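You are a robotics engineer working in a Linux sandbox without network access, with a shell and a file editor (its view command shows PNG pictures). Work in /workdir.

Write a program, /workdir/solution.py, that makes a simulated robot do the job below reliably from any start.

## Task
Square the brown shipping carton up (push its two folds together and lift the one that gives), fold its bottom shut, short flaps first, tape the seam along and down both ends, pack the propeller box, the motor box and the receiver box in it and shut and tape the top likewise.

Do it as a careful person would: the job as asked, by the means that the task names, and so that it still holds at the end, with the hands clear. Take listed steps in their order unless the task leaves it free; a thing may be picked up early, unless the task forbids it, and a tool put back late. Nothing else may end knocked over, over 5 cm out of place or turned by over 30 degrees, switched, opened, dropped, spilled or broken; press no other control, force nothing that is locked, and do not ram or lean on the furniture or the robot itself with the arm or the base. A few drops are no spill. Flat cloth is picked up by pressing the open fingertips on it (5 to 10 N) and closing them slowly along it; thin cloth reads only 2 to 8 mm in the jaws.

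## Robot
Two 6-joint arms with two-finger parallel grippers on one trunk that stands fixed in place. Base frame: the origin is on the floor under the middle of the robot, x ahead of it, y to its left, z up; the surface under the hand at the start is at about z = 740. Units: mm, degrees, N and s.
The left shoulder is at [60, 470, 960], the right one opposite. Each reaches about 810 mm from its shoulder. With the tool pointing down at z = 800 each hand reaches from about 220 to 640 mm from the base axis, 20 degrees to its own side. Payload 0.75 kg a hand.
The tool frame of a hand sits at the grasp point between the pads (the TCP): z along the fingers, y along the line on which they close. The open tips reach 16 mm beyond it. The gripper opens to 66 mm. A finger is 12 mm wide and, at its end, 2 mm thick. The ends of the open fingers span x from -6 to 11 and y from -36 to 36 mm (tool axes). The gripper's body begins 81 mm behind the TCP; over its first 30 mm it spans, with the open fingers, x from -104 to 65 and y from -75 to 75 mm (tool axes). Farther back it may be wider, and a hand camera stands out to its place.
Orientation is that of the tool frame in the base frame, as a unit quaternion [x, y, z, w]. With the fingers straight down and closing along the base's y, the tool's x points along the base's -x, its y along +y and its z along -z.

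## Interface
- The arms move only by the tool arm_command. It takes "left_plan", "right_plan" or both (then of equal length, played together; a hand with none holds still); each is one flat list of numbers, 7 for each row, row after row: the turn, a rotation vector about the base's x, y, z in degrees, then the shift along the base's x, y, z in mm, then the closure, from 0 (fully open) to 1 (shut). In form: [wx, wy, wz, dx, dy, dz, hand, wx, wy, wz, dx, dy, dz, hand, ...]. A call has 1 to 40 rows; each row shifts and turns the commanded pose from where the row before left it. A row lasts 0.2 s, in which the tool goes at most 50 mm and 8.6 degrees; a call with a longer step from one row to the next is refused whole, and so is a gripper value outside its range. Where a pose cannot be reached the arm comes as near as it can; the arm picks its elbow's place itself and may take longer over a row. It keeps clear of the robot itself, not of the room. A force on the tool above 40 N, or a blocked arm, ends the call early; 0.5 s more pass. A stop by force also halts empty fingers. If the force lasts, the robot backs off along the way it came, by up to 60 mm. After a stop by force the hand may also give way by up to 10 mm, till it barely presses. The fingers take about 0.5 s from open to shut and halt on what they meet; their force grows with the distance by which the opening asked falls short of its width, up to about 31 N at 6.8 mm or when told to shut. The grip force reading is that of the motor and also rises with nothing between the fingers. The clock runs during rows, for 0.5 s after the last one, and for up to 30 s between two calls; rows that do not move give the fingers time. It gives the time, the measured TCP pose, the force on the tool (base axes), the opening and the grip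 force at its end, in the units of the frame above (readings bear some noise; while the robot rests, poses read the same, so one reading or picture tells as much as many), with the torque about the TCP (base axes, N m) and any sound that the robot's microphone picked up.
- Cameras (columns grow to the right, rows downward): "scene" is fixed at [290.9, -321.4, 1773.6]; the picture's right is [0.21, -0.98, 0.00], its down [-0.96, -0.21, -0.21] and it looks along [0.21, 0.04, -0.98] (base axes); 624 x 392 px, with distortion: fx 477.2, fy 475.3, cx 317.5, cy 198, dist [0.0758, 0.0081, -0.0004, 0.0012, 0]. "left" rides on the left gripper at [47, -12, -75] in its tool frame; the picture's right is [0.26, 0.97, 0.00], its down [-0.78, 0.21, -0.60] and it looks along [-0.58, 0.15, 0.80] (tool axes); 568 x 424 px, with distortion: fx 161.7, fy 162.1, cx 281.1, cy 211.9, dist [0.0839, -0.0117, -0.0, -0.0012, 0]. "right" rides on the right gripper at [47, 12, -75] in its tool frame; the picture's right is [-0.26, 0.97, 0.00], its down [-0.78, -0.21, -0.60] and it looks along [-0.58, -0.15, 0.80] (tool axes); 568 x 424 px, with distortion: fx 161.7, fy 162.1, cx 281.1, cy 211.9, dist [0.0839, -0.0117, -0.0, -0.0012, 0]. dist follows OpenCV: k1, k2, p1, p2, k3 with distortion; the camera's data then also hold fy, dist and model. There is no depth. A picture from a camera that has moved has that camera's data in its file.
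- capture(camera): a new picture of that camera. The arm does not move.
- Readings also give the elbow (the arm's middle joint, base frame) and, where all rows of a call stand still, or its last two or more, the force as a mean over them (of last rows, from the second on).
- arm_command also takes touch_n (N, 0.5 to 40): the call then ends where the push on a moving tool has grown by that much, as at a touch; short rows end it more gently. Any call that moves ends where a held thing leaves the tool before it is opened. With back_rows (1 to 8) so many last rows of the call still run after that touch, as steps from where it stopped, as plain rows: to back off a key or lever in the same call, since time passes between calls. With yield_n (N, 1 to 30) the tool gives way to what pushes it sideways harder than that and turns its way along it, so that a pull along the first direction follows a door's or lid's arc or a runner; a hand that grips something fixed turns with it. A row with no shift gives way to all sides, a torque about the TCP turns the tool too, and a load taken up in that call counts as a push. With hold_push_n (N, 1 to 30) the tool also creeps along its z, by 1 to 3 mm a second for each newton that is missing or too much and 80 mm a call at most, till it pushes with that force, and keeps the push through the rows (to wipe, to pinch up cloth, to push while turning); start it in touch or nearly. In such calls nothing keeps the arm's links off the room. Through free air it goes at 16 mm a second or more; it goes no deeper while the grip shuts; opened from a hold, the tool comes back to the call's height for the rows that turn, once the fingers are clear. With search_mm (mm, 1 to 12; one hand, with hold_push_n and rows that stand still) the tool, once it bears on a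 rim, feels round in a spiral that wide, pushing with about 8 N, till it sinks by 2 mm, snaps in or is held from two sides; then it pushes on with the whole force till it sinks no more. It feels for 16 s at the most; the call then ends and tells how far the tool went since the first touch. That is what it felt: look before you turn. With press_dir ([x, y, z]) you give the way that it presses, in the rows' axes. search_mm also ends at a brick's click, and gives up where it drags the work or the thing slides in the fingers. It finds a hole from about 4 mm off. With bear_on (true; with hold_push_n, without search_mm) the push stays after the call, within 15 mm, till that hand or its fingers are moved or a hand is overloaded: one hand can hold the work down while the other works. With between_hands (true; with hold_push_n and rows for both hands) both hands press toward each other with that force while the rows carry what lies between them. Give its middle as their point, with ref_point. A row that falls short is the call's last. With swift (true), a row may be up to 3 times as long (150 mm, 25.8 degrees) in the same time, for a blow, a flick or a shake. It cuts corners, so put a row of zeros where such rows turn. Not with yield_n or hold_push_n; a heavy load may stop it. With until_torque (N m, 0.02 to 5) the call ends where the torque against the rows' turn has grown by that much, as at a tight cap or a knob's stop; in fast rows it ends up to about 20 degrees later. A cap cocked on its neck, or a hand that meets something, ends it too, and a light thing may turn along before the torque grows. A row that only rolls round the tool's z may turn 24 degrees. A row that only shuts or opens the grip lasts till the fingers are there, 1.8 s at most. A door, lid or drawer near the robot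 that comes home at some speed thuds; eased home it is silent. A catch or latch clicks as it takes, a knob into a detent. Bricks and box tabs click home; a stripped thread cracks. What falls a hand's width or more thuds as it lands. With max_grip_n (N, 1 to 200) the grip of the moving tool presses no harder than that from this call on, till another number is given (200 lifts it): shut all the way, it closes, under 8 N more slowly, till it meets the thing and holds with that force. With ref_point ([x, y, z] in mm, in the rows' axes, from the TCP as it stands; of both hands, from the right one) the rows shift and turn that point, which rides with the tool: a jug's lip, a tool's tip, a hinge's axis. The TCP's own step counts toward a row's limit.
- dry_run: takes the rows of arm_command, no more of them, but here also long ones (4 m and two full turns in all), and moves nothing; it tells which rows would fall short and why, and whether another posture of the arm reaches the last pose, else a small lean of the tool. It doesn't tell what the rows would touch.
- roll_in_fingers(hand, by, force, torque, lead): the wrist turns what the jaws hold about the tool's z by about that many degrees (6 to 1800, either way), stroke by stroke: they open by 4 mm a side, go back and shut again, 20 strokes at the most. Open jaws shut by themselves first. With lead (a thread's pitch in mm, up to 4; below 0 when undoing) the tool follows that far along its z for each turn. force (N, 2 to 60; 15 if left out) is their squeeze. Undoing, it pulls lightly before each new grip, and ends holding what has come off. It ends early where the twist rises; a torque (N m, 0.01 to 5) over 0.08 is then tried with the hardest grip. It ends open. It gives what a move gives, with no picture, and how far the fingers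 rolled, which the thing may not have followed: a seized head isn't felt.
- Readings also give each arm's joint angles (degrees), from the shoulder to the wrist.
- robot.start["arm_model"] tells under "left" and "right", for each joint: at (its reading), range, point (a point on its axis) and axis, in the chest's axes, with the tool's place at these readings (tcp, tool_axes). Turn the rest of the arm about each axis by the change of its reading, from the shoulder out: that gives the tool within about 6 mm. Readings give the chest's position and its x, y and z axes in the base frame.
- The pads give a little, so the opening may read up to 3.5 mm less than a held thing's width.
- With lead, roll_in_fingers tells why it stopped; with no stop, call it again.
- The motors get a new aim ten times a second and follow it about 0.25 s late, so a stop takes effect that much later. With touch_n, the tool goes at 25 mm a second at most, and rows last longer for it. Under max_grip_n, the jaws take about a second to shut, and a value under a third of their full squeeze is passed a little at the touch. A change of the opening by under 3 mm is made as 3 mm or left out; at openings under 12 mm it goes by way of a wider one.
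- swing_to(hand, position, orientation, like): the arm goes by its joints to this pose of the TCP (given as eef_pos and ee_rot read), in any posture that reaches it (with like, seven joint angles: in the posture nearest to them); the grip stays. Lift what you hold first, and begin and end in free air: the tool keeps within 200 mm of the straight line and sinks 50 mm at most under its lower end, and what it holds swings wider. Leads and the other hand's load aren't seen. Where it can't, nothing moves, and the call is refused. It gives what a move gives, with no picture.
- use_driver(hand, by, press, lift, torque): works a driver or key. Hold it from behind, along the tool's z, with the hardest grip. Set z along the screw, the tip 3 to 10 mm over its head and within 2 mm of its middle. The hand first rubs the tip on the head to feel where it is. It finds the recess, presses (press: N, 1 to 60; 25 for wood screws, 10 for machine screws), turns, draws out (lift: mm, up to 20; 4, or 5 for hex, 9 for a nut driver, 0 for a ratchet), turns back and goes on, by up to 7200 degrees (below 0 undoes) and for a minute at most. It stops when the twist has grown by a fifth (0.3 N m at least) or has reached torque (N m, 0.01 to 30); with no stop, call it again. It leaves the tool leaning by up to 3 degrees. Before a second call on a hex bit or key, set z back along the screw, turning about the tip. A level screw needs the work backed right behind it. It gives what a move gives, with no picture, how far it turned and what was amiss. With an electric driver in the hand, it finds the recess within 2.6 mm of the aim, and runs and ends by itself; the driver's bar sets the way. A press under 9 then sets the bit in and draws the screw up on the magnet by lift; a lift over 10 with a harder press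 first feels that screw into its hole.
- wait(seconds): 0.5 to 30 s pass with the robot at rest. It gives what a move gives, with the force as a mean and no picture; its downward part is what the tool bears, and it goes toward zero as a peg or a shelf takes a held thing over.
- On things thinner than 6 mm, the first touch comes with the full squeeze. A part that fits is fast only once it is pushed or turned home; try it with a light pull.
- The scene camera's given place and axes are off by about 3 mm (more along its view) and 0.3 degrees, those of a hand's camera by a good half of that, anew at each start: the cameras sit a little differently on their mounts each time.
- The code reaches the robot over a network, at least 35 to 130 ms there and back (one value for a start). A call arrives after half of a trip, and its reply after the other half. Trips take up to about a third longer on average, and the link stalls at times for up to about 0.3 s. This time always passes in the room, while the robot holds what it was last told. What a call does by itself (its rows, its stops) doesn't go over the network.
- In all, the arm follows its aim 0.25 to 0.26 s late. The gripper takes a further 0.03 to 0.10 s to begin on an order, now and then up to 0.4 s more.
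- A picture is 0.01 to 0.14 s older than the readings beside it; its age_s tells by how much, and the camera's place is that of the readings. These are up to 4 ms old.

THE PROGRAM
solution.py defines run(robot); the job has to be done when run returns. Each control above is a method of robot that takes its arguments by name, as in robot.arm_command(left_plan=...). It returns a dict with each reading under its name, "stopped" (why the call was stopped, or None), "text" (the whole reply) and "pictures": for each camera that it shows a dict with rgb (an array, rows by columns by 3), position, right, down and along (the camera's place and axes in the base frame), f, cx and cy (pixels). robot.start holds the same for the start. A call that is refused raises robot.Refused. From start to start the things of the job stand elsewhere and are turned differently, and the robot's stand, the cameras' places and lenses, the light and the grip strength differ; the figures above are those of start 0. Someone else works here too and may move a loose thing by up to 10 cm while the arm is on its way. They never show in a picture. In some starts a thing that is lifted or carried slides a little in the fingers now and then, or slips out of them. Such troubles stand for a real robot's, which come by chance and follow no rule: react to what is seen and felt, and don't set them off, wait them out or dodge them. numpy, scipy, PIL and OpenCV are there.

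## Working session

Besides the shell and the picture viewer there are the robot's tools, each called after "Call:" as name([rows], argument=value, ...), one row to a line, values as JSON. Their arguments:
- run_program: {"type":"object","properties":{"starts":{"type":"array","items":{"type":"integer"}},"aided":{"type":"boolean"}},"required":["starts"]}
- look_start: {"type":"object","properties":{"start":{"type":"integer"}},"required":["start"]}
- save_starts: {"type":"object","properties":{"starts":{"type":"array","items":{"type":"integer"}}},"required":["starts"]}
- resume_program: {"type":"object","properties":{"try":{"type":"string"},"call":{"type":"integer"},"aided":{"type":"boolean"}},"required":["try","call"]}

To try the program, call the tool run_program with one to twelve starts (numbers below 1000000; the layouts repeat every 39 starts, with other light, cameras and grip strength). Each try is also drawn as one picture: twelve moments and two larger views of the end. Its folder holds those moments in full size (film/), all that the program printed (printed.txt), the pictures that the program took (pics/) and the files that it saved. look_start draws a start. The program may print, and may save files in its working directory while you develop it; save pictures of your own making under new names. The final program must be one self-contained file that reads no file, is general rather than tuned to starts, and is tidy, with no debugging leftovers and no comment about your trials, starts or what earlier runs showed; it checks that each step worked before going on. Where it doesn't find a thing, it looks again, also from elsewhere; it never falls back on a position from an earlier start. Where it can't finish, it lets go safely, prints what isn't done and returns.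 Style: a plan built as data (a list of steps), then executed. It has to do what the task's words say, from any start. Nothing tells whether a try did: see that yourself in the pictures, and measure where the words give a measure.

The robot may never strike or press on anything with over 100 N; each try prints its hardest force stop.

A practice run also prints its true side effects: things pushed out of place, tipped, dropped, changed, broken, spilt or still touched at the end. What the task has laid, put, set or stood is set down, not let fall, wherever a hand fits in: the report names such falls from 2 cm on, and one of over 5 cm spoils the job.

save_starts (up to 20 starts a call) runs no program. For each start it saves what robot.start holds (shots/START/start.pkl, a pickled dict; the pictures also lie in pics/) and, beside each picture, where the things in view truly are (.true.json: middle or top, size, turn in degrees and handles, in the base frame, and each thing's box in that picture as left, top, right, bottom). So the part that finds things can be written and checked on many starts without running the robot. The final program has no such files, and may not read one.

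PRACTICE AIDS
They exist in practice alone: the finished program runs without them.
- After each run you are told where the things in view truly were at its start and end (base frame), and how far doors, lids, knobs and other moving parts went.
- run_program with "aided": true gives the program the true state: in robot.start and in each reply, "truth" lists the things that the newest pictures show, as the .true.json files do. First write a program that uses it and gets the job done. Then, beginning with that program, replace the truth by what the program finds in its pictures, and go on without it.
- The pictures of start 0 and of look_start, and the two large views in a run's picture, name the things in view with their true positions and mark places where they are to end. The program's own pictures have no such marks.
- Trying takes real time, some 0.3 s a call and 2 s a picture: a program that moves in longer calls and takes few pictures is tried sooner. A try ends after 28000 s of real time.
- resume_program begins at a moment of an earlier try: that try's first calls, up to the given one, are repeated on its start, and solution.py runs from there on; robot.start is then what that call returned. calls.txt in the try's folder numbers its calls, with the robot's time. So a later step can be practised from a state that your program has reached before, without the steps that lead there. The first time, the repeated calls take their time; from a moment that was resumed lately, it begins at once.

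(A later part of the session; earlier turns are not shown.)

Call:
run_program(starts=[214,217,224,225,226,227,228,229,230,231,232,233], aided=true)

```text
start 214: the program ran to its end; ended at 910 s after 514 calls; force stops 0; side effects: none; picture: runs/119_start214/film.png
truly, at the start (base frame, mm): brown shipping carton middle [388.0, -231.0, 742.0], turned -64.0 degrees; propeller box middle [390.0, 180.0, 757.0], turned -94.0 degrees; brown shipping carton inside top [348.0, -251.0, 828.0], turned -64.0 degrees; motor box middle [323.0, -34.0, 760.0], turned 45.0 degrees; receiver box middle [631.0, 69.0, 755.0], turned -146.0 degrees; brown shipping carton left bottom flap middle [292.0, -239.0, 749.0], turned to 0.0 degrees (shut 90.0, open 0.0); brown shipping carton left wall middle [372.0, -200.0, 749.0], turned to 2.0 degrees (shut 90.0, open 0.0); brown shipping carton front bottom flap middle [304.0, -273.0, 742.0], turned to 0.0 degrees (shut 90.0, open 0.0); brown shipping carton left top flap middle [453.0, -160.0, 749.0], turned to 0.0 degrees (shut 90.0, open 0.0); brown shipping carton front top flap middle [472.0, -190.0, 742.0], turned to 0.0 degrees (shut 90.0, open 0.0); brown shipping carton back bottom flap middle [378.0, -425.0, 752.0], turned to 0.0 degrees (shut 90.0, open 0.0); brown shipping carton back wall middle [463.0, -384.0, 752.0], turned to 178.0 degrees (shut 90.0, open 0.0); brown shipping carton back top flap middle [547.0, -343.0, 752.0], turned to 0.0 degrees (shut 90.0, open 0.0)
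truly, at the end (base frame, mm): brown shipping carton middle [392.0, -19.0, 792.0], turned -19.0 degrees; brown shipping carton back wall middle [342.0, -185.0, 792.0], turned to 92.3 degrees (shut 90.0, open 0.0); brown shipping carton back top flap middle [356.0, -144.0, 843.0], turned to 90.1 degrees (shut 90.0, open 0.0); brown shipping carton left top flap middle [293.0, -75.0, 837.0], turned to 93.4 degrees (shut 90.0, open 0.0); brown shipping carton right top flap middle [441.0, -129.0, 836.0], turned to 93.6 degrees (shut 90.0, open 0.0)
truly, parts that move: brown shipping carton left bottom flap turns from 90 (shut) to 0 (open) degrees: 0 at the start, 0 to 158.3 on the way, 89.8 at the end; brown shipping carton left wall turns from 90 (shut) to 0 (open) degrees: 2 at the start, 2 to 135 on the way, 87.7 at the end; brown shipping carton front bottom flap turns from 90 (shut) to 0 (open) degrees: 0 at the start, -7.6 to 90.4 on the way, 90 at the end; brown shipping carton left top flap turns from 90 (shut) to 0 (open) degrees: 0 at the start, -1.3 to 159 on the way, 93.4 at the end; brown shipping carton front top flap turns from 90 (shut) to 0 (open) degrees: 0 at the start, -63.1 to 90.4 on the way, 90.3 at the end; brown shipping carton back bottom flap turns from 90 (shut) to 0 (open) degrees: 0 at the start, -62.8 to 90.4 on the way, 90 at the end; brown shipping carton back wall turns from 90 (shut) to 0 (open) degrees: 178 at the start, 45 to 178 on the way, 92.3 at the end; brown shipping carton back top flap turns from 90 (shut) to 0 (open) degrees: 0 at the start, -60.6 to 90.4 on the way, 90.1 at the end

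start 217: the program ran to its end; ended at 931 s after 528 calls; force stops 1, the hardest at 40 N; side effects: none; picture: runs/119_start217/film.png
truly, at the start (base frame, mm): brown shipping carton middle [336.0, -79.0, 742.0], turned -102.0 degrees; propeller box middle [423.0, 168.0, 757.0], turned 67.0 degrees; brown shipping carton inside top [292.0, -70.0, 828.0], turned -102.0 degrees; motor box middle [226.0, 160.0, 760.0], turned -127.0 degrees; receiver box middle [558.0, 172.0, 755.0], turned -63.0 degrees; red tape gun middle [475.0, -531.0, 769.0], turned -15.0 degrees; brown shipping carton right top flap middle [383.0, -298.0, 745.0], turned to -0.0 degrees (shut 90.0, open 0.0); brown shipping carton back top flap middle [394.0, -264.0, 752.0], turned to 0.0 degrees (shut 90.0, open 0.0); brown shipping carton right wall middle [295.0, -280.0, 745.0], turned to 2.0 degrees (shut 90.0, open 0.0); brown shipping carton back wall middle [302.0, -245.0, 752.0], turned to 178.0 degrees (shut 90.0, open 0.0); brown shipping carton left wall middle [343.0, -45.0, 749.0], turned to 2.0 degrees (shut 90.0, open 0.0); brown shipping carton left bottom flap middle [255.0, -27.0, 749.0], turned to 0.0 degrees (shut 90.0, open 0.0); brown shipping carton left top flap middle [431.0, -63.0, 749.0], turned to 0.0 degrees (shut 90.0, open 0.0); brown shipping carton back bottom flap middle [210.0, -227.0, 752.0], turned to 0.0 degrees (shut 90.0, open 0.0); brown shipping carton front bottom flap middle [244.0, -60.0, 742.0], turned to 0.0 degrees (shut 90.0, open 0.0); brown shipping carton front top flap middle [428.0, -98.0, 742.0], turned to 0.0 degrees (shut 90.0, open 0.0)
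truly, at the end (base frame, mm): brown shipping carton middle [400.0, -19.0, 792.0], turned -17.0 degrees; brown shipping carton back wall middle [353.0, -187.0, 792.0], turned to 92.1 degrees (shut 90.0, open 0.0); brown shipping carton back top flap middle [366.0, -146.0, 843.0], turned to 90.2 degrees (shut 90.0, open 0.0); red tape gun middle [482.0, -526.0, 769.0], turned -13.0 degrees; brown shipping carton left top flap middle [302.0, -78.0, 836.0], turned to 94.2 degrees (shut 90.0, open 0.0); brown shipping carton right top flap middle [451.0, -128.0, 837.0], turned to 93.4 degrees (shut 90.0, open 0.0)
truly, parts that move: brown shipping carton right top flap turns from 90 (shut) to 0 (open) degrees: -0 at the start, -0 to 158.9 on the way, 93.4 at the end; brown shipping carton back top flap turns from 90 (shut) to 0 (open) degrees: 0 at the start, -60.3 to 90.5 on the way, 90.2 at the end; brown shipping carton right wall turns from 90 (shut) to 0 (open) degrees: 2 at the start, 2 to 135 on the way, 87.9 at the end; brown shipping carton back wall turns from 90 (shut) to 0 (open) degrees: 178 at the start, 45 to 178 on the way, 92.1 at the end; brown shipping carton left wall turns from 90 (shut) to 0 (open) degrees: 2 at the start, 2 to 135 on the way, 87.9 at the end; brown shipping carton left bottom flap turns from 90 (shut) to 0 (open) degrees: 0 at the start, -1.4 to 158.2 on the way, 89.8 at the end; brown shipping carton left top flap turns from 90 (shut) to 0 (open) degrees: 0 at the start, -1 to 160.6 on the way, 94.2 at the end; brown shipping carton back bottom flap turns from 90 (shut) to 0 (open) degrees: 0 at the start, -65.1 to 90.4 on the way, 90 at the end

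start 224: the program ran to its end; ended at 891 s after 486 calls; force stops 0; side effects: none; picture: runs/119_start224/film.png
truly, at the start (base frame, mm): propeller box middle [376.0, 180.0, 757.0], turned 4.0 degrees; brown shipping carton inside top [390.0, -155.0, 828.0], turned -90.0 degrees; motor box middle [456.0, 53.0, 760.0], turned 74.0 degrees; receiver box middle [642.0, 71.0, 755.0], turned -21.0 degrees; brown shipping carton left bottom flap middle [345.0, -120.0, 749.0], turned to 0.0 degrees (shut 90.0, open 0.0); brown shipping carton front bottom flap middle [341.0, -155.0, 742.0], turned to 0.0 degrees (shut 90.0, open 0.0); brown shipping carton back bottom flap middle [341.0, -325.0, 752.0], turned to 0.0 degrees (shut 90.0, open 0.0); brown shipping carton left wall middle [435.0, -120.0, 749.0], turned to 2.0 degrees (shut 90.0, open 0.0); brown shipping carton back wall middle [435.0, -325.0, 752.0], turned to 178.0 degrees (shut 90.0, open 0.0); brown shipping carton left top flap middle [525.0, -120.0, 749.0], turned to 0.0 degrees (shut 90.0, open 0.0); brown shipping carton front top flap middle [529.0, -155.0, 742.0], turned to 0.0 degrees (shut 90.0, open 0.0); brown shipping carton back top flap middle [529.0, -325.0, 752.0], turned to 0.0 degrees (shut 90.0, open 0.0)
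truly, at the end (base frame, mm): brown shipping carton middle [391.0, -22.0, 792.0], turned -20.0 degrees; red tape gun middle [459.0, -593.0, 769.0], turned 11.0 degrees; brown shipping carton back wall middle [336.0, -187.0, 792.0], turned to 92.2 degrees (shut 90.0, open 0.0)
truly, parts that move: brown shipping carton left bottom flap turns from 90 (shut) to 0 (open) degrees: 0 at the start, -1.5 to 158.1 on the way, 89.8 at the end; brown shipping carton front bottom flap turns from 90 (shut) to 0 (open) degrees: 0 at the start, -7.4 to 90.4 on the way, 90 at the end; brown shipping carton back bottom flap turns from 90 (shut) to 0 (open) degrees: 0 at the start, -62.4 to 90.4 on the way, 90 at the end; brown shipping carton left wall turns from 90 (shut) to 0 (open) degrees: 2 at the start, 2 to 135 on the way, 87.8 at the end; brown shipping carton back wall turns from 90 (shut) to 0 (open) degrees: 178 at the start, 45 to 178 on the way, 92.2 at the end; brown shipping carton left top flap turns from 90 (shut) to 0 (open) degrees: 0 at the start, -1.3 to 159.5 on the way, 93.8 at the end; brown shipping carton front top flap turns from 90 (shut) to 0 (open) degrees: 0 at the start, -64.7 to 90.4 on the way, 90.4 at the end; brown shipping carton back top flap turns from 90 (shut) to 0 (open) degrees: 0 at the start, -63 to 90.4 on the way, 90.1 at the end

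start 225: the program ran to its end; ended at 994 s after 550 calls; force stops 0; side effects: none; picture: runs/119_start225/film.png
truly, at the start (base frame, mm): brown shipping carton middle [434.0, -237.0, 742.0], turned -124.0 degrees; propeller box middle [404.0, 62.0, 757.0], turned -57.0 degrees; brown shipping carton inside top [397.0, -212.0, 828.0], turned -124.0 degrees; motor box middle [296.0, 14.0, 760.0], turned -94.0 degrees; receiver box middle [587.0, 74.0, 755.0], turned 39.0 degrees; brown shipping carton back wall middle [340.0, -378.0, 752.0], turned to 178.0 degrees (shut 90.0, open 0.0); brown shipping carton back top flap middle [418.0, -430.0, 752.0], turned to 0.0 degrees (shut 90.0, open 0.0); brown shipping carton back bottom flap middle [262.0, -326.0, 752.0], turned to 0.0 degrees (shut 90.0, open 0.0); brown shipping carton left bottom flap middle [378.0, -158.0, 749.0], turned to 0.0 degrees (shut 90.0, open 0.0); brown shipping carton front top flap middle [512.0, -289.0, 742.0], turned to 0.0 degrees (shut 90.0, open 0.0); brown shipping carton left wall middle [453.0, -208.0, 749.0], turned to 2.0 degrees (shut 90.0, open 0.0); brown shipping carton left top flap middle [528.0, -258.0, 749.0], turned to 0.0 degrees (shut 90.0, open 0.0); brown shipping carton front bottom flap middle [356.0, -185.0, 742.0], turned to 0.0 degrees (shut 90.0, open 0.0); red tape gun middle [457.0, -666.0, 769.0], turned 13.0 degrees
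truly, at the end (base frame, mm): brown shipping carton middle [393.0, -18.0, 792.0], turned -19.0 degrees; brown shipping carton back wall middle [342.0, -184.0, 792.0], turned to 92.3 degrees (shut 90.0, open 0.0); brown shipping carton back top flap middle [356.0, -143.0, 843.0], turned to 90.2 degrees (shut 90.0, open 0.0); red tape gun middle [457.0, -659.0, 769.0], turned 13.0 degrees; brown shipping carton right top flap middle [441.0, -129.0, 836.0], turned to 93.6 degrees (shut 90.0, open 0.0); brown shipping carton left top flap middle [294.0, -73.0, 835.0], turned to 95.0 degrees (shut 90.0, open 0.0)
truly, parts that move: brown shipping carton back wall turns from 90 (shut) to 0 (open) degrees: 178 at the start, 45 to 178 on the way, 92.3 at the end; brown shipping carton back top flap turns from 90 (shut) to 0 (open) degrees: 0 at the start, -61 to 90.5 on the way, 90.2 at the end; brown shipping carton back bottom flap turns from 90 (shut) to 0 (open) degrees: 0 at the start, -60.9 to 90.4 on the way, 90 at the end; brown shipping carton left bottom flap turns from 90 (shut) to 0 (open) degrees: 0 at the start, -1.5 to 158.6 on the way, 89.8 at the end; brown shipping carton front top flap turns from 90 (shut) to 0 (open) degrees: 0 at the start, -62.9 to 90.4 on the way, 90.4 at the end; brown shipping carton left wall turns from 90 (shut) to 0 (open) degrees: 2 at the start, 2 to 135 on the way, 87.7 at the end; brown shipping carton left top flap turns from 90 (shut) to 0 (open) degrees: 0 at the start, -1.3 to 161.5 on the way, 95 at the end; brown shipping carton front bottom flap turns from 90 (shut) to 0 (open) degrees: 0 at the start, -7.5 to 90.4 on the way, 90 at the end

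start 226: the program ran to its end; ended at 713 s after 405 calls; force stops 1, the hardest at 40 N; side effects: none; picture: runs/119_start226/film.png
truly, at the start (base frame, mm): propeller box middle [431.0, 207.0, 757.0], turned -108.0 degrees; brown shipping carton inside top [371.0, -48.0, 828.0], turned -87.0 degrees; motor box middle [327.0, 258.0, 760.0], turned 94.0 degrees; receiver box middle [642.0, 177.0, 755.0], turned 137.0 degrees; brown shipping carton back wall middle [424.0, -215.0, 752.0], turned to 178.0 degrees (shut 90.0, open 0.0); brown shipping carton back bottom flap middle [330.0, -220.0, 752.0], turned to 0.0 degrees (shut 90.0, open 0.0); brown shipping carton front bottom flap middle [322.0, -50.0, 742.0], turned to 0.0 degrees (shut 90.0, open 0.0); brown shipping carton left wall middle [414.0, -11.0, 749.0], turned to 2.0 degrees (shut 90.0, open 0.0); brown shipping carton left bottom flap middle [324.0, -15.0, 749.0], turned to 0.0 degrees (shut 90.0, open 0.0); brown shipping carton back top flap middle [518.0, -211.0, 752.0], turned to 0.0 degrees (shut 90.0, open 0.0); brown shipping carton front top flap middle [510.0, -41.0, 742.0], turned to 0.0 degrees (shut 90.0, open 0.0); brown shipping carton left top flap middle [504.0, -6.0, 749.0], turned to 0.0 degrees (shut 90.0, open 0.0); red tape gun middle [443.0, -466.0, 769.0], turned 22.0 degrees; leaflet middle [783.0, -198.0, 873.0], turned -93.0 degrees
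truly, at the end (base frame, mm): brown shipping carton middle [415.0, 7.0, 792.0], turned -15.0 degrees; propeller box middle [367.0, -77.0, 763.0], turned 73.0 degrees; motor box middle [425.0, -64.0, 766.0], turned -107.0 degrees; receiver box middle [398.0, -61.0, 799.0], turned 75.0 degrees; brown shipping carton back top flap middle [365.0, -156.0, 886.0], turned to 4.1 degrees (shut 90.0, open 0.0); red tape gun middle [446.0, -461.0, 769.0], turned 24.0 degrees; brown shipping carton back wall middle [364.0, -159.0, 792.0], turned to 87.9 degrees (shut 90.0, open 0.0); brown shipping carton left top flap middle [313.0, -57.0, 834.0], turned to 96.8 degrees (shut 90.0, open 0.0)
truly, parts that move: brown shipping carton back wall turns from 90 (shut) to 0 (open) degrees: 178 at the start, 45 to 178 on the way, 87.9 at the end; brown shipping carton back bottom flap turns from 90 (shut) to 0 (open) degrees: 0 at the start, -62.9 to 90.4 on the way, 90 at the end; brown shipping carton front bottom flap turns from 90 (shut) to 0 (open) degrees: 0 at the start, -7.7 to 90.3 on the way, 90 at the end; brown shipping carton left wall turns from 90 (shut) to 0 (open) degrees: 2 at the start, 2 to 135 on the way, 92.1 at the end; brown shipping carton left bottom flap turns from 90 (shut) to 0 (open) degrees: 0 at the start, -1.3 to 158.3 on the way, 89.7 at the end; brown shipping carton back top flap turns from 90 (shut) to 0 (open) degrees: 0 at the start, -65.8 to 18.7 on the way, 4.1 at the end; brown shipping carton front top flap turns from 90 (shut) to 0 (open) degrees: 0 at the start, -64.9 to 1.8 on the way, -23.7 at the end; brown shipping carton left top flap turns from 90 (shut) to 0 (open) degrees: 0 at the start, -1.3 to 165 on the way, 96.8 at the end

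start 227: the program ran to its end; ended at 848 s after 491 calls; force stops 0; side effects: none; picture: runs/119_start227/film.png
truly, at the start (base frame, mm): propeller box middle [370.0, -14.0, 757.0], turned 135.0 degrees; brown shipping carton inside top [485.0, -209.0, 828.0], turned -93.0 degrees; motor box middle [412.0, 165.0, 760.0], turned -30.0 degrees; receiver box middle [543.0, 161.0, 755.0], turned -66.0 degrees; brown shipping carton left bottom flap middle [442.0, -172.0, 749.0], turned to 0.0 degrees (shut 90.0, open 0.0); brown shipping carton front bottom flap middle [436.0, -207.0, 742.0], turned to 0.0 degrees (shut 90.0, open 0.0); brown shipping carton left wall middle [531.0, -177.0, 749.0], turned to 2.0 degrees (shut 90.0, open 0.0); brown shipping carton back bottom flap middle [426.0, -376.0, 752.0], turned to 0.0 degrees (shut 90.0, open 0.0); brown shipping carton back wall middle [520.0, -381.0, 752.0], turned to 178.0 degrees (shut 90.0, open 0.0); brown shipping carton left top flap middle [621.0, -182.0, 749.0], turned to 0.0 degrees (shut 90.0, open 0.0)
truly, at the end (base frame, mm): brown shipping carton middle [400.0, -23.0, 792.0], turned -20.0 degrees; brown shipping carton back wall middle [347.0, -188.0, 792.0], turned to 92.2 degrees (shut 90.0, open 0.0); brown shipping carton back top flap middle [361.0, -148.0, 843.0], turned to 90.1 degrees (shut 90.0, open 0.0); brown shipping carton left top flap middle [300.0, -77.0, 838.0], turned to 91.2 degrees (shut 90.0, open 0.0); brown shipping carton right top flap middle [447.0, -134.0, 837.0], turned to 93.0 degrees (shut 90.0, open 0.0); red tape gun middle [511.0, -604.0, 769.0], turned 8.0 degrees
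truly, parts that move: brown shipping carton left bottom flap turns from 90 (shut) to 0 (open) degrees: 0 at the start, -2 to 157.9 on the way, 89.7 at the end; brown shipping carton front bottom flap turns from 90 (shut) to 0 (open) degrees: 0 at the start, -7.7 to 90.4 on the way, 90 at the end; brown shipping carton left wall turns from 90 (shut) to 0 (open) degrees: 2 at the start, 2 to 135 on the way, 87.8 at the end; brown shipping carton back bottom flap turns from 90 (shut) to 0 (open) degrees: 0 at the start, -63.5 to 90.4 on the way, 90 at the end; brown shipping carton back wall turns from 90 (shut) to 0 (open) degrees: 178 at the start, 45 to 178 on the way, 92.2 at the end; brown shipping carton left top flap turns from 90 (shut) to 0 (open) degrees: 0 at the start, -1.3 to 155.7 on the way, 91.2 at the end; brown shipping carton back top flap turns from 90 (shut) to 0 (open) degrees: 0 at the start, -64.3 to 90.4 on the way, 90.1 at the end; brown shipping carton front top flap turns from 90 (shut) to 0 (open) degrees: 0 at the start, -63.2 to 90.3 on the way, 90.3 at the end

start 228: the program ran to its end; ended at 825 s after 478 calls; force stops 0; side effects: none; picture: runs/119_start228/film.png
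truly, at the start (base frame, mm): brown shipping carton middle [388.0, -110.0, 742.0], turned -74.0 degrees; propeller box middle [333.0, 144.0, 757.0], turned -135.0 degrees; brown shipping carton inside top [345.0, -123.0, 828.0], turned -74.0 degrees; motor box middle [518.0, 236.0, 760.0], turned 153.0 degrees; receiver box middle [558.0, 74.0, 755.0], turned 175.0 degrees; brown shipping carton back wall middle [435.0, -273.0, 752.0], turned to 178.0 degrees (shut 90.0, open 0.0); brown shipping carton back top flap middle [525.0, -247.0, 752.0], turned to 0.0 degrees (shut 90.0, open 0.0); brown shipping carton back bottom flap middle [345.0, -300.0, 752.0], turned to 0.0 degrees (shut 90.0, open 0.0); brown shipping carton front top flap middle [478.0, -84.0, 742.0], turned to 0.0 degrees (shut 90.0, open 0.0); brown shipping carton left wall middle [378.0, -77.0, 749.0], turned to 2.0 degrees (shut 90.0, open 0.0); brown shipping carton front bottom flap middle [298.0, -137.0, 742.0], turned to 0.0 degrees (shut 90.0, open 0.0); red tape gun middle [480.0, -498.0, 769.0], turned 23.0 degrees; brown shipping carton left top flap middle [464.0, -51.0, 749.0], turned to 0.0 degrees (shut 90.0, open 0.0); brown shipping carton left bottom flap middle [292.0, -102.0, 749.0], turned to 0.0 degrees (shut 90.0, open 0.0); leaflet middle [760.0, -198.0, 873.0], turned -91.0 degrees
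truly, at the end (base frame, mm): brown shipping carton middle [394.0, -20.0, 792.0], turned -19.0 degrees; brown shipping carton back wall middle [344.0, -186.0, 792.0], turned to 92.3 degrees (shut 90.0, open 0.0); brown shipping carton back top flap middle [358.0, -145.0, 843.0], turned to 90.2 degrees (shut 90.0, open 0.0); red tape gun middle [486.0, -494.0, 769.0], turned 25.0 degrees; brown shipping carton left top flap middle [295.0, -75.0, 835.0], turned to 95.2 degrees (shut 90.0, open 0.0); brown shipping carton right top flap middle [443.0, -130.0, 837.0], turned to 93.0 degrees (shut 90.0, open 0.0)
truly, parts that move: brown shipping carton back wall turns from 90 (shut) to 0 (open) degrees: 178 at the start, 45 to 178 on the way, 92.3 at the end; brown shipping carton back top flap turns from 90 (shut) to 0 (open) degrees: 0 at the start, -62.3 to 90.4 on the way, 90.2 at the end; brown shipping carton back bottom flap turns from 90 (shut) to 0 (open) degrees: 0 at the start, -62.3 to 90.4 on the way, 90 at the end; brown shipping carton front top flap turns from 90 (shut) to 0 (open) degrees: 0 at the start, -63.5 to 90.4 on the way, 90.4 at the end; brown shipping carton left wall turns from 90 (shut) to 0 (open) degrees: 2 at the start, 2 to 135 on the way, 87.7 at the end; brown shipping carton front bottom flap turns from 90 (shut) to 0 (open) degrees: 0 at the start, -8 to 90.4 on the way, 90 at the end; brown shipping carton left top flap turns from 90 (shut) to 0 (open) degrees: 0 at the start, -1.3 to 161.9 on the way, 95.2 at the end; brown shipping carton left bottom flap turns from 90 (shut) to 0 (open) degrees: 0 at the start, -1.4 to 158.6 on the way, 89.8 at the end

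start 229: the program ran to its end; ended at 864 s after 503 calls; force stops 0; side effects: none; picture: runs/119_start229/film.png
truly, at the start (base frame, mm): propeller box middle [536.0, 84.0, 757.0], turned -4.0 degrees; brown shipping carton inside top [406.0, -129.0, 828.0], turned -100.0 degrees; motor box middle [310.0, 94.0, 760.0], turned -62.0 degrees; receiver box middle [563.0, 183.0, 755.0], turned -37.0 degrees; brown shipping carton back wall middle [421.0, -304.0, 752.0], turned to 178.0 degrees (shut 90.0, open 0.0); brown shipping carton back bottom flap middle [329.0, -288.0, 752.0], turned to 0.0 degrees (shut 90.0, open 0.0); brown shipping carton front bottom flap middle [358.0, -121.0, 742.0], turned to 0.0 degrees (shut 90.0, open 0.0); brown shipping carton left wall middle [456.0, -102.0, 749.0], turned to 2.0 degrees (shut 90.0, open 0.0); brown shipping carton left bottom flap middle [367.0, -87.0, 749.0], turned to 0.0 degrees (shut 90.0, open 0.0); brown shipping carton back top flap middle [514.0, -320.0, 752.0], turned to 0.0 degrees (shut 90.0, open 0.0); brown shipping carton front top flap middle [543.0, -153.0, 742.0], turned to 0.0 degrees (shut 90.0, open 0.0); brown shipping carton left top flap middle [545.0, -117.0, 749.0], turned to 0.0 degrees (shut 90.0, open 0.0); leaflet middle [756.0, -202.0, 873.0], turned -95.0 degrees; red tape gun middle [557.0, -583.0, 769.0], turned 34.0 degrees
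truly, at the end (base frame, mm): brown shipping carton middle [390.0, -23.0, 792.0], turned -20.0 degrees; brown shipping carton back wall middle [336.0, -188.0, 792.0], turned to 92.1 degrees (shut 90.0, open 0.0); brown shipping carton back top flap middle [351.0, -148.0, 843.0], turned to 90.2 degrees (shut 90.0, open 0.0); brown shipping carton right top flap middle [437.0, -134.0, 837.0], turned to 93.2 degrees (shut 90.0, open 0.0); brown shipping carton left top flap middle [290.0, -77.0, 835.0], turned to 95.5 degrees (shut 90.0, open 0.0)
truly, parts that move: brown shipping carton back wall turns from 90 (shut) to 0 (open) degrees: 178 at the start, 45 to 178 on the way, 92.1 at the end; brown shipping carton back bottom flap turns from 90 (shut) to 0 (open) degrees: 0 at the start, -61.8 to 90.5 on the way, 90 at the end; brown shipping carton front bottom flap turns from 90 (shut) to 0 (open) degrees: 0 at the start, -6.3 to 90.3 on the way, 90 at the end; brown shipping carton left wall turns from 90 (shut) to 0 (open) degrees: 2 at the start, 2 to 135 on the way, 87.9 at the end; brown shipping carton left bottom flap turns from 90 (shut) to 0 (open) degrees: 0 at the start, -1.4 to 155.2 on the way, 89.8 at the end; brown shipping carton back top flap turns from 90 (shut) to 0 (open) degrees: 0 at the start, -62.9 to 90.4 on the way, 90.2 at the end; brown shipping carton front top flap turns from 90 (shut) to 0 (open) degrees: 0 at the start, -61.1 to 90.4 on the way, 90.4 at the end; brown shipping carton left top flap turns from 90 (shut) to 0 (open) degrees: 0 at the start, -1.3 to 162.6 on the way, 95.5 at the end

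start 230: the program ran to its end; ended at 842 s after 486 calls; force stops 0; side effects: none; picture: runs/119_start230/film.png
truly, at the start (base frame, mm): brown shipping carton middle [327.0, -186.0, 742.0], turned -90.0 degrees; propeller box middle [414.0, 185.0, 757.0], turned 87.0 degrees; brown shipping carton inside top [282.0, -186.0, 828.0], turned -90.0 degrees; motor box middle [315.0, 72.0, 760.0], turned 92.0 degrees; receiver box middle [497.0, 21.0, 755.0], turned 102.0 degrees; brown shipping carton back top flap middle [420.0, -356.0, 752.0], turned to 0.0 degrees (shut 90.0, open 0.0); brown shipping carton front top flap middle [421.0, -186.0, 742.0], turned to 0.0 degrees (shut 90.0, open 0.0); brown shipping carton back wall middle [326.0, -356.0, 752.0], turned to 178.0 degrees (shut 90.0, open 0.0); brown shipping carton left top flap middle [417.0, -151.0, 749.0], turned to 0.0 degrees (shut 90.0, open 0.0); brown shipping carton left wall middle [327.0, -151.0, 749.0], turned to 2.0 degrees (shut 90.0, open 0.0); brown shipping carton back bottom flap middle [232.0, -355.0, 752.0], turned to 0.0 degrees (shut 90.0, open 0.0); leaflet middle [710.0, -172.0, 873.0], turned -89.0 degrees; brown shipping carton front bottom flap middle [233.0, -185.0, 742.0], turned to 0.0 degrees (shut 90.0, open 0.0); brown shipping carton left bottom flap middle [237.0, -150.0, 749.0], turned to 0.0 degrees (shut 90.0, open 0.0); red tape gun middle [434.0, -561.0, 769.0], turned 4.0 degrees
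truly, at the end (base frame, mm): brown shipping carton middle [395.0, -24.0, 792.0], turned -21.0 degrees; red tape gun middle [435.0, -555.0, 769.0], turned 6.0 degrees; brown shipping carton back wall middle [339.0, -188.0, 792.0], turned to 92.3 degrees (shut 90.0, open 0.0); brown shipping carton back top flap middle [355.0, -148.0, 843.0], turned to 90.1 degrees (shut 90.0, open 0.0); brown shipping carton right top flap middle [440.0, -135.0, 837.0], turned to 93.2 degrees (shut 90.0, open 0.0); brown shipping carton left top flap middle [294.0, -77.0, 836.0], turned to 94.0 degrees (shut 90.0, open 0.0)
truly, parts that move: brown shipping carton back top flap turns from 90 (shut) to 0 (open) degrees: 0 at the start, -63.3 to 90.4 on the way, 90.1 at the end; brown shipping carton front top flap turns from 90 (shut) to 0 (open) degrees: 0 at the start, -64.4 to 90.4 on the way, 90.4 at the end; brown shipping carton back wall turns from 90 (shut) to 0 (open) degrees: 178 at the start, 45 to 178 on the way, 92.3 at the end; brown shipping carton left top flap turns from 90 (shut) to 0 (open) degrees: 0 at the start, -1.3 to 160.5 on the way, 94 at the end; brown shipping carton left wall turns from 90 (shut) to 0 (open) degrees: 2 at the start, 2 to 135 on the way, 87.7 at the end; brown shipping carton back bottom flap turns from 90 (shut) to 0 (open) degrees: 0 at the start, -61.4 to 90.4 on the way, 90 at the end; brown shipping carton front bottom flap turns from 90 (shut) to 0 (open) degrees: 0 at the start, -7.7 to 90.4 on the way, 90 at the end; brown shipping carton left bottom flap turns from 90 (shut) to 0 (open) degrees: 0 at the start, 0 to 159 on the way, 89.8 at the end

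start 231: the program ran to its end; ended at 947 s after 519 calls; force stops 0; side effects: none; picture: runs/119_start231/film.png
truly, at the start (base frame, mm): propeller box middle [655.0, 156.0, 757.0], turned -73.0 degrees; brown shipping carton inside top [454.0, -172.0, 828.0], turned -95.0 degrees; motor box middle [520.0, 51.0, 760.0], turned 27.0 degrees; receiver box middle [526.0, 170.0, 755.0], turned 171.0 degrees; brown shipping carton front bottom flap middle [405.0, -167.0, 742.0], turned to 0.0 degrees (shut 90.0, open 0.0); brown shipping carton left bottom flap middle [412.0, -133.0, 749.0], turned to 0.0 degrees (shut 90.0, open 0.0); brown shipping carton back bottom flap middle [389.0, -337.0, 752.0], turned to 0.0 degrees (shut 90.0, open 0.0); brown shipping carton right bottom flap middle [389.0, -372.0, 745.0], turned to -0.0 degrees (shut 90.0, open 0.0); brown shipping carton left wall middle [501.0, -141.0, 749.0], turned to 2.0 degrees (shut 90.0, open 0.0); brown shipping carton back wall middle [482.0, -345.0, 752.0], turned to 178.0 degrees (shut 90.0, open 0.0); brown shipping carton right wall middle [479.0, -380.0, 745.0], turned to 2.0 degrees (shut 90.0, open 0.0); brown shipping carton left top flap middle [591.0, -150.0, 749.0], turned to 0.0 degrees (shut 90.0, open 0.0); brown shipping carton front top flap middle [592.0, -185.0, 742.0], turned to 0.0 degrees (shut 90.0, open 0.0); brown shipping carton back top flap middle [576.0, -354.0, 752.0], turned to 0.0 degrees (shut 90.0, open 0.0); brown shipping carton right top flap middle [569.0, -389.0, 745.0], turned to -0.0 degrees (shut 90.0, open 0.0)
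truly, at the end (base frame, mm): brown shipping carton middle [415.0, -20.0, 792.0], turned -20.0 degrees
truly, parts that move: brown shipping carton front bottom flap turns from 90 (shut) to 0 (open) degrees: 0 at the start, -8.3 to 90.4 on the way, 90 at the end; brown shipping carton left bottom flap turns from 90 (shut) to 0 (open) degrees: 0 at the start, -1.4 to 158 on the way, 89.8 at the end; brown shipping carton back bottom flap turns from 90 (shut) to 0 (open) degrees: 0 at the start, -58.8 to 90.4 on the way, 90 at the end; brown shipping carton right bottom flap turns from 90 (shut) to 0 (open) degrees: -0 at the start, -0 to 162.2 on the way, 89.8 at the end; brown shipping carton left wall turns from 90 (shut) to 0 (open) degrees: 2 at the start, 2 to 135 on the way, 87.7 at the end; brown shipping carton back wall turns from 90 (shut) to 0 (open) degrees: 178 at the start, 45 to 178 on the way, 92.3 at the end; brown shipping carton right wall turns from 90 (shut) to 0 (open) degrees: 2 at the start, 2 to 135 on the way, 87.7 at the end; brown shipping carton left top flap turns from 90 (shut) to 0 (open) degrees: 0 at the start, -1.3 to 161 on the way, 94.6 at the end

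start 232: the program ran to its end; ended at 899 s after 505 calls; force stops 0; side effects: none; picture: runs/119_start232/film.png
truly, at the start (base frame, mm): brown shipping carton middle [412.0, -126.0, 742.0], turned -74.0 degrees; propeller box middle [481.0, 236.0, 757.0], turned -87.0 degrees; brown shipping carton inside top [369.0, -138.0, 828.0], turned -74.0 degrees; motor box middle [380.0, 141.0, 760.0], turned 101.0 degrees; receiver box middle [542.0, 84.0, 755.0], turned 57.0 degrees; brown shipping carton left wall middle [403.0, -93.0, 749.0], turned to 2.0 degrees (shut 90.0, open 0.0); brown shipping carton left bottom flap middle [316.0, -117.0, 749.0], turned to 0.0 degrees (shut 90.0, open 0.0); brown shipping carton front bottom flap middle [322.0, -152.0, 742.0], turned to 0.0 degrees (shut 90.0, open 0.0); brown shipping carton back wall middle [458.0, -290.0, 752.0], turned to 178.0 degrees (shut 90.0, open 0.0); brown shipping carton back bottom flap middle [367.0, -315.0, 752.0], turned to 0.0 degrees (shut 90.0, open 0.0); brown shipping carton left top flap middle [490.0, -69.0, 749.0], turned to 0.0 degrees (shut 90.0, open 0.0); brown shipping carton front top flap middle [503.0, -101.0, 742.0], turned to 0.0 degrees (shut 90.0, open 0.0); brown shipping carton back top flap middle [548.0, -265.0, 752.0], turned to 0.0 degrees (shut 90.0, open 0.0); leaflet middle [763.0, -238.0, 873.0], turned -81.0 degrees
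truly, at the end (base frame, mm): brown shipping carton middle [394.0, -20.0, 792.0], turned -20.0 degrees; red tape gun middle [512.0, -583.0, 769.0], turned 3.0 degrees; brown shipping carton back wall middle [340.0, -185.0, 792.0], turned to 92.2 degrees (shut 90.0, open 0.0)
truly, parts that move: brown shipping carton left wall turns from 90 (shut) to 0 (open) degrees: 2 at the start, 2 to 135 on the way, 87.8 at the end; brown shipping carton left bottom flap turns from 90 (shut) to 0 (open) degrees: 0 at the start, -1.3 to 158.9 on the way, 89.8 at the end; brown shipping carton front bottom flap turns from 90 (shut) to 0 (open) degrees: 0 at the start, -8 to 90.4 on the way, 90 at the end; brown shipping carton back wall turns from 90 (shut) to 0 (open) degrees: 178 at the start, 45 to 178 on the way, 92.2 at the end; brown shipping carton back bottom flap turns from 90 (shut) to 0 (open) degrees: 0 at the start, -61 to 90.4 on the way, 90 at the end; brown shipping carton left top flap turns from 90 (shut) to 0 (open) degrees: 0 at the start, -1.3 to 163.6 on the way, 96.2 at the end; brown shipping carton front top flap turns from 90 (shut) to 0 (open) degrees: 0 at the start, -64.1 to 90.4 on the way, 90.4 at the end; brown shipping carton back top flap turns from 90 (shut) to 0 (open) degrees: 0 at the start, -63.4 to 90.4 on the way, 90.2 at the end

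start 233: the program ran to its end; ended at 929 s after 509 calls; force stops 4, the hardest at 43 N; side effects: none; picture: runs/119_start233/film.png
truly, at the start (base frame, mm): propeller box middle [473.0, -43.0, 757.0], turned 79.0 degrees; brown shipping carton inside top [449.0, -268.0, 828.0], turned -112.0 degrees; motor box middle [351.0, 70.0, 760.0], turned -85.0 degrees; receiver box middle [576.0, -28.0, 755.0], turned -62.0 degrees; brown shipping carton back bottom flap middle [340.0, -407.0, 752.0], turned to 0.0 degrees (shut 90.0, open 0.0); brown shipping carton back wall middle [427.0, -442.0, 752.0], turned to 178.0 degrees (shut 90.0, open 0.0); brown shipping carton right bottom flap middle [331.0, -441.0, 745.0], turned to -0.0 degrees (shut 90.0, open 0.0); brown shipping carton front bottom flap middle [404.0, -250.0, 742.0], turned to 0.0 degrees (shut 90.0, open 0.0); brown shipping carton left bottom flap middle [420.0, -218.0, 749.0], turned to 0.0 degrees (shut 90.0, open 0.0); brown shipping carton left wall middle [504.0, -252.0, 749.0], turned to 2.0 degrees (shut 90.0, open 0.0); brown shipping carton back top flap middle [514.0, -477.0, 752.0], turned to 0.0 degrees (shut 90.0, open 0.0); brown shipping carton front top flap middle [578.0, -320.0, 742.0], turned to 0.0 degrees (shut 90.0, open 0.0); brown shipping carton left top flap middle [587.0, -286.0, 749.0], turned to 0.0 degrees (shut 90.0, open 0.0)
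truly, at the end (base frame, mm): brown shipping carton middle [415.0, 18.0, 792.0], turned -19.0 degrees; propeller box middle [366.0, -49.0, 763.0], turned -111.0 degrees; motor box middle [424.0, -37.0, 766.0], turned 69.0 degrees; receiver box middle [400.0, -32.0, 799.0], turned -110.0 degrees; brown shipping carton back top flap middle [353.0, -141.0, 886.0], turned to 3.9 degrees (shut 90.0, open 0.0); brown shipping carton back wall middle [352.0, -144.0, 793.0], turned to 87.9 degrees (shut 90.0, open 0.0)
truly, parts that move: brown shipping carton back bottom flap turns from 90 (shut) to 0 (open) degrees: 0 at the start, -63.8 to 90.4 on the way, 89.9 at the end; brown shipping carton back wall turns from 90 (shut) to 0 (open) degrees: 178 at the start, 45 to 178 on the way, 87.9 at the end; brown shipping carton right bottom flap turns from 90 (shut) to 0 (open) degrees: -0 at the start, -0 to 160.8 on the way, 89.7 at the end; brown shipping carton front bottom flap turns from 90 (shut) to 0 (open) degrees: 0 at the start, -7.4 to 90.4 on the way, 89.9 at the end; brown shipping carton left bottom flap turns from 90 (shut) to 0 (open) degrees: 0 at the start, -0.7 to 158.3 on the way, 89.7 at the end; brown shipping carton left wall turns from 90 (shut) to 0 (open) degrees: 2 at the start, 2 to 135 on the way, 92.1 at the end; brown shipping carton back top flap turns from 90 (shut) to 0 (open) degrees: 0 at the start, -64.7 to 18.5 on the way, 3.9 at the end; brown shipping carton front top flap turns from 90 (shut) to 0 (open) degrees: 0 at the start, -66 to 1.2 on the way, -24 at the end
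```

```bash
cd /workdir && ls dev | head -80 && dev/S 119 | head -120
```

```text
L
S
TE.py
TL
TS.py
V
__pycache__
boxset.py
build.py
core.py
core_085.py
core_116.py
crop.py
drop.py
eye.py
eye_080.py
eye_082.py
eye_100.py
eye_101.py
eye_109.py
eye_116.py
fric.py
geo.py
gun.py
head.txt
job.py
job_066.py
job_067.py
job_069.py
job_075.py
job_080.py
job_082.py
job_083.py
job_085.py
job_090.py
job_100.py
job_101.py
job_105.py
job_109.py
job_116.py
lay.py
lib.py
mo.py
mont.py
ortho.py
pics.py
pk_stub.py
plan.py
rig.py
sol_dev.py
solution_088.py
solution_101.py
solution_116.py
tp.py
unused.py
== 119_start214: ALL DONE [512 910s  [0.99, 1.0, 1.0 [0.98, 1.0, 1.0  0.97 0.97; 0.72 1.0; 0.1 1.0;
== 119_start217: ALL DONE [526 930s  [1.0, 1.0, 1.0 [1.0, 1.0, 1.0  1.01 0.99; 1.01 1.0; 0.43 1.0;
     shut and tape the top: stopped in row 7 (right hand): the force on the tool passed its limit at 40 N (the readings are from after 
== 119_start224: ALL DONE [485 891s  [1.0, 1.0, 1.0 [1.0, 1.0, 1.0  0.84 0.98; 0.88 1.0; 0.84 1.0;
== 119_start225: ALL DONE [548 994s  [1.0, 1.0, 1.0 [1.0, 1.0, 1.0  1.04 1.0; 1.0 1.0; 0.0 0.99; 0.0 0.96; 0.0 0.96; 0.92 1.0;
     pack the receiver box: stopped in row 7 (left hand): the held thing left the tool; the commanded pose is now the measured one
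== 119_start226: FAILED shut and tape the top [405 713s  [1.0, 1.0, 1.0  1.07 0.98; 1.0 1.0; 0.0 1.0;
     shut and tape the top: stopped in row 4 (right hand): the force on the tool passed its limit at 40 N (the readings are from after 
     shut and tape the top: the fingers missed the flap
     shut and tape the top: the fingers missed the flap
     shut and tape the top: the fingers missed the flap
== 119_start227: ALL DONE [489 848s  [1.0, 1.0, 1.0 [1.0, 1.0, 1.0  0.83 1.0; 0.33 1.0; 0.04 1.0;
== 119_start228: ALL DONE [476 824s  [1.0, 1.0, 1.0 [1.0, 1.0, 1.0  0.96 1.0; 0.91 1.0; 0.0 1.0;
== 119_start229: ALL DONE [501 863s  [1.0, 1.0, 1.0 [1.0, 1.0, 1.0  0.95 1.0; 0.23 1.0; 0.0 1.0;
== 119_start230: ALL DONE [484 842s  [0.96, 1.0, 1.0 [0.97, 1.0, 1.0  0.98 1.0; 0.95 1.0; 0.37 1.0;
== 119_start231: ALL DONE [517 947s  [1.0, 1.0, 1.0 [1.0, 1.0, 1.0  0.7 0.97; 1.01 1.0; 0.82 1.0;
== 119_start232: ALL DONE [504 898s  [1.0, 1.0, 1.0 [1.0, 1.0, 1.0  0.98 0.96; 1.02 1.0; 0.33 1.0;
== 119_start233: FAILED shut and tape the top [509 929s  [1.0, 1.0, 1.0  0.88 0.99; 0.83 1.0; 0.51 1.0;
     set the boxes aside: the fingers missed the motor box
     shut and tape the top: stopped in row 4 (right hand): the force on the tool passed its limit at 41 N (the readings are from after 
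     shut and tape the top: stopped in row 9 (right hand): the force on the tool passed its limit at 43 N (the readings are from after 
     shut and tape the top: stopped in row 9 (right hand): the force on the tool passed its limit at 41 N (the readings are from after 
     shut and tape the top: stopped in row 9 (right hand): the force on the tool passed its limit at 40 N (the readings are from after 
```

```bash
cd /workdir && wc -l dev/job.py dev/core.py dev/eye.py dev/head.txt && grep -n "^    def \|^def \|^class " dev/job.py
```

```text
  1235 dev/job.py
   291 dev/core.py
   650 dev/eye.py
     4 dev/head.txt
  2180 total
12:def lookout(x, y):
17:def survey_poses(hand, middle, gaze, count=5):
32:def pressing(spot, yaw, lean, width=SPAN):
38:def reaching(hand, spot, width=SPAN, yaw=None):
48:def flap_grip(hinge, axes, outward, bend, fan, reach):
64:def room(hand, p, R, solids):
72:def roomiest(ways, solids):
78:def limb(hand, q, load):
86:def whole_arm(hand, q, load):
91:def resting_pose(hand, eye):
103:def route(hand, start, end, load, solids):
107:    def gap(q):
110:    def clear(a, b, need=30):
128:def wall_lookouts(hand, mount, spot, outward, solids):
144:def slant(yaw, lean):
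154:def gun_way(place, spin):
161:def easy_gun_way(place):
170:def handy_gun_place(place):
177:def handle_grip(place, face, along, ahead, up, lean, jaws=1):
192:def gun_pose(roller, travel, pitch, grip=GUN_GRIP, hand=GUN_TOOL):
209:def wall_grips(place, height, roll, push=0, gap=0):
219:def box_grip(foot, yaw, size, lean, along):
225:def drags(hand, size, place):
251:def apart(a, b, period=360):
256:def together(stages):
269:class Job:
272:    def __init__(self, robot):
284:    def station(self, name):
291:    def rim_middle(self):
294:    def fixtures(self):
297:    def obstacles(self, but=None):
307:    def travel(self, within=9, **goals):
316:    def arms(self, view):
321:    def glimpse(self, least):
330:    def approach(self, within=9, **goals):
341:    def withdraw(self, *hands):
345:    def resting(self, hand):
348:    def recover(self):
373:    def unload(self, hand):
378:    def views(self, first, hand, places):
391:    def see_blank(self):
400:    def see_carton(self, spread=CARTON_DOUBT):
409:    def see_box(self, name, hand, *first):
418:    def sight_gun(self, views):
434:    def see_gun(self, hand, *first):
441:    def calibrate(self):
454:    def survey(self):
469:    def cramped(self):
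476:    def make_room(self):
493:    def roomy(self):
498:    def draw_near(self, name):
527:    def grip_for(self, name, grips):
534:    def pick(self, name, grips):
568:    def release(self, spare=SPAN):
577:    def row(self):
581:    def free_place(self, size, grips, row):
592:    def set_down(self):
607:    def park(self, name):
615:    def clear_table(self):
621:    def table_clear(self):
628:    def inside(self, step):
633:    def pack(self, name):
647:    def close_up(self):
661:    def packed(self, name):
670:    def drag(self, ways, solids):
681:    def place_blank(self):
696:    def opening_grips(self, x, y, yaw, rise, lift, angle, back_bend, front_bend, pull):
708:    def catch_flap(self):
738:    def pull_open(self):
765:    def stands(self):
774:    def fold_grips(self, middle, diagonal, angle, depth, width, push):
785:    def push_folds(self):
817:    def square_up(self):
825:    def square(self):
830:    def fold_short(self):
864:    def short_flaps_down(self):
867:    def slide(self, station):
901:    def fold_long(self):
948:    def grasp_handle(self, pose, within):
955:    def fetch_handle(self, p, R):
964:    def move_gun(self, goal):
973:    def tip_gun(self):
982:    def drag_gun(self, goal):
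999:    def swing_gun(self):
1009:    def take_gun(self):
1032:    def feel_gun(self):
1048:    def roller_at(self, along, up, pitch, forward_push=0, upward_push=0):
1054:    def roll(self, way):
1062:    def tape(self):
1086:    def return_gun(self):
1096:    def tidy_up(self):
1102:    def tidy(self):
1107:    def sealed(self):
1114:    def tape_shows(self):
1132:    def turn_over(self):
1148:    def turned(self):
1151:    def spread_flaps(self):
1169:    def flaps_spread(self):
1202:def perform(job, stage):
1204:    def call(method, *arguments):
1227:def run(robot):
```

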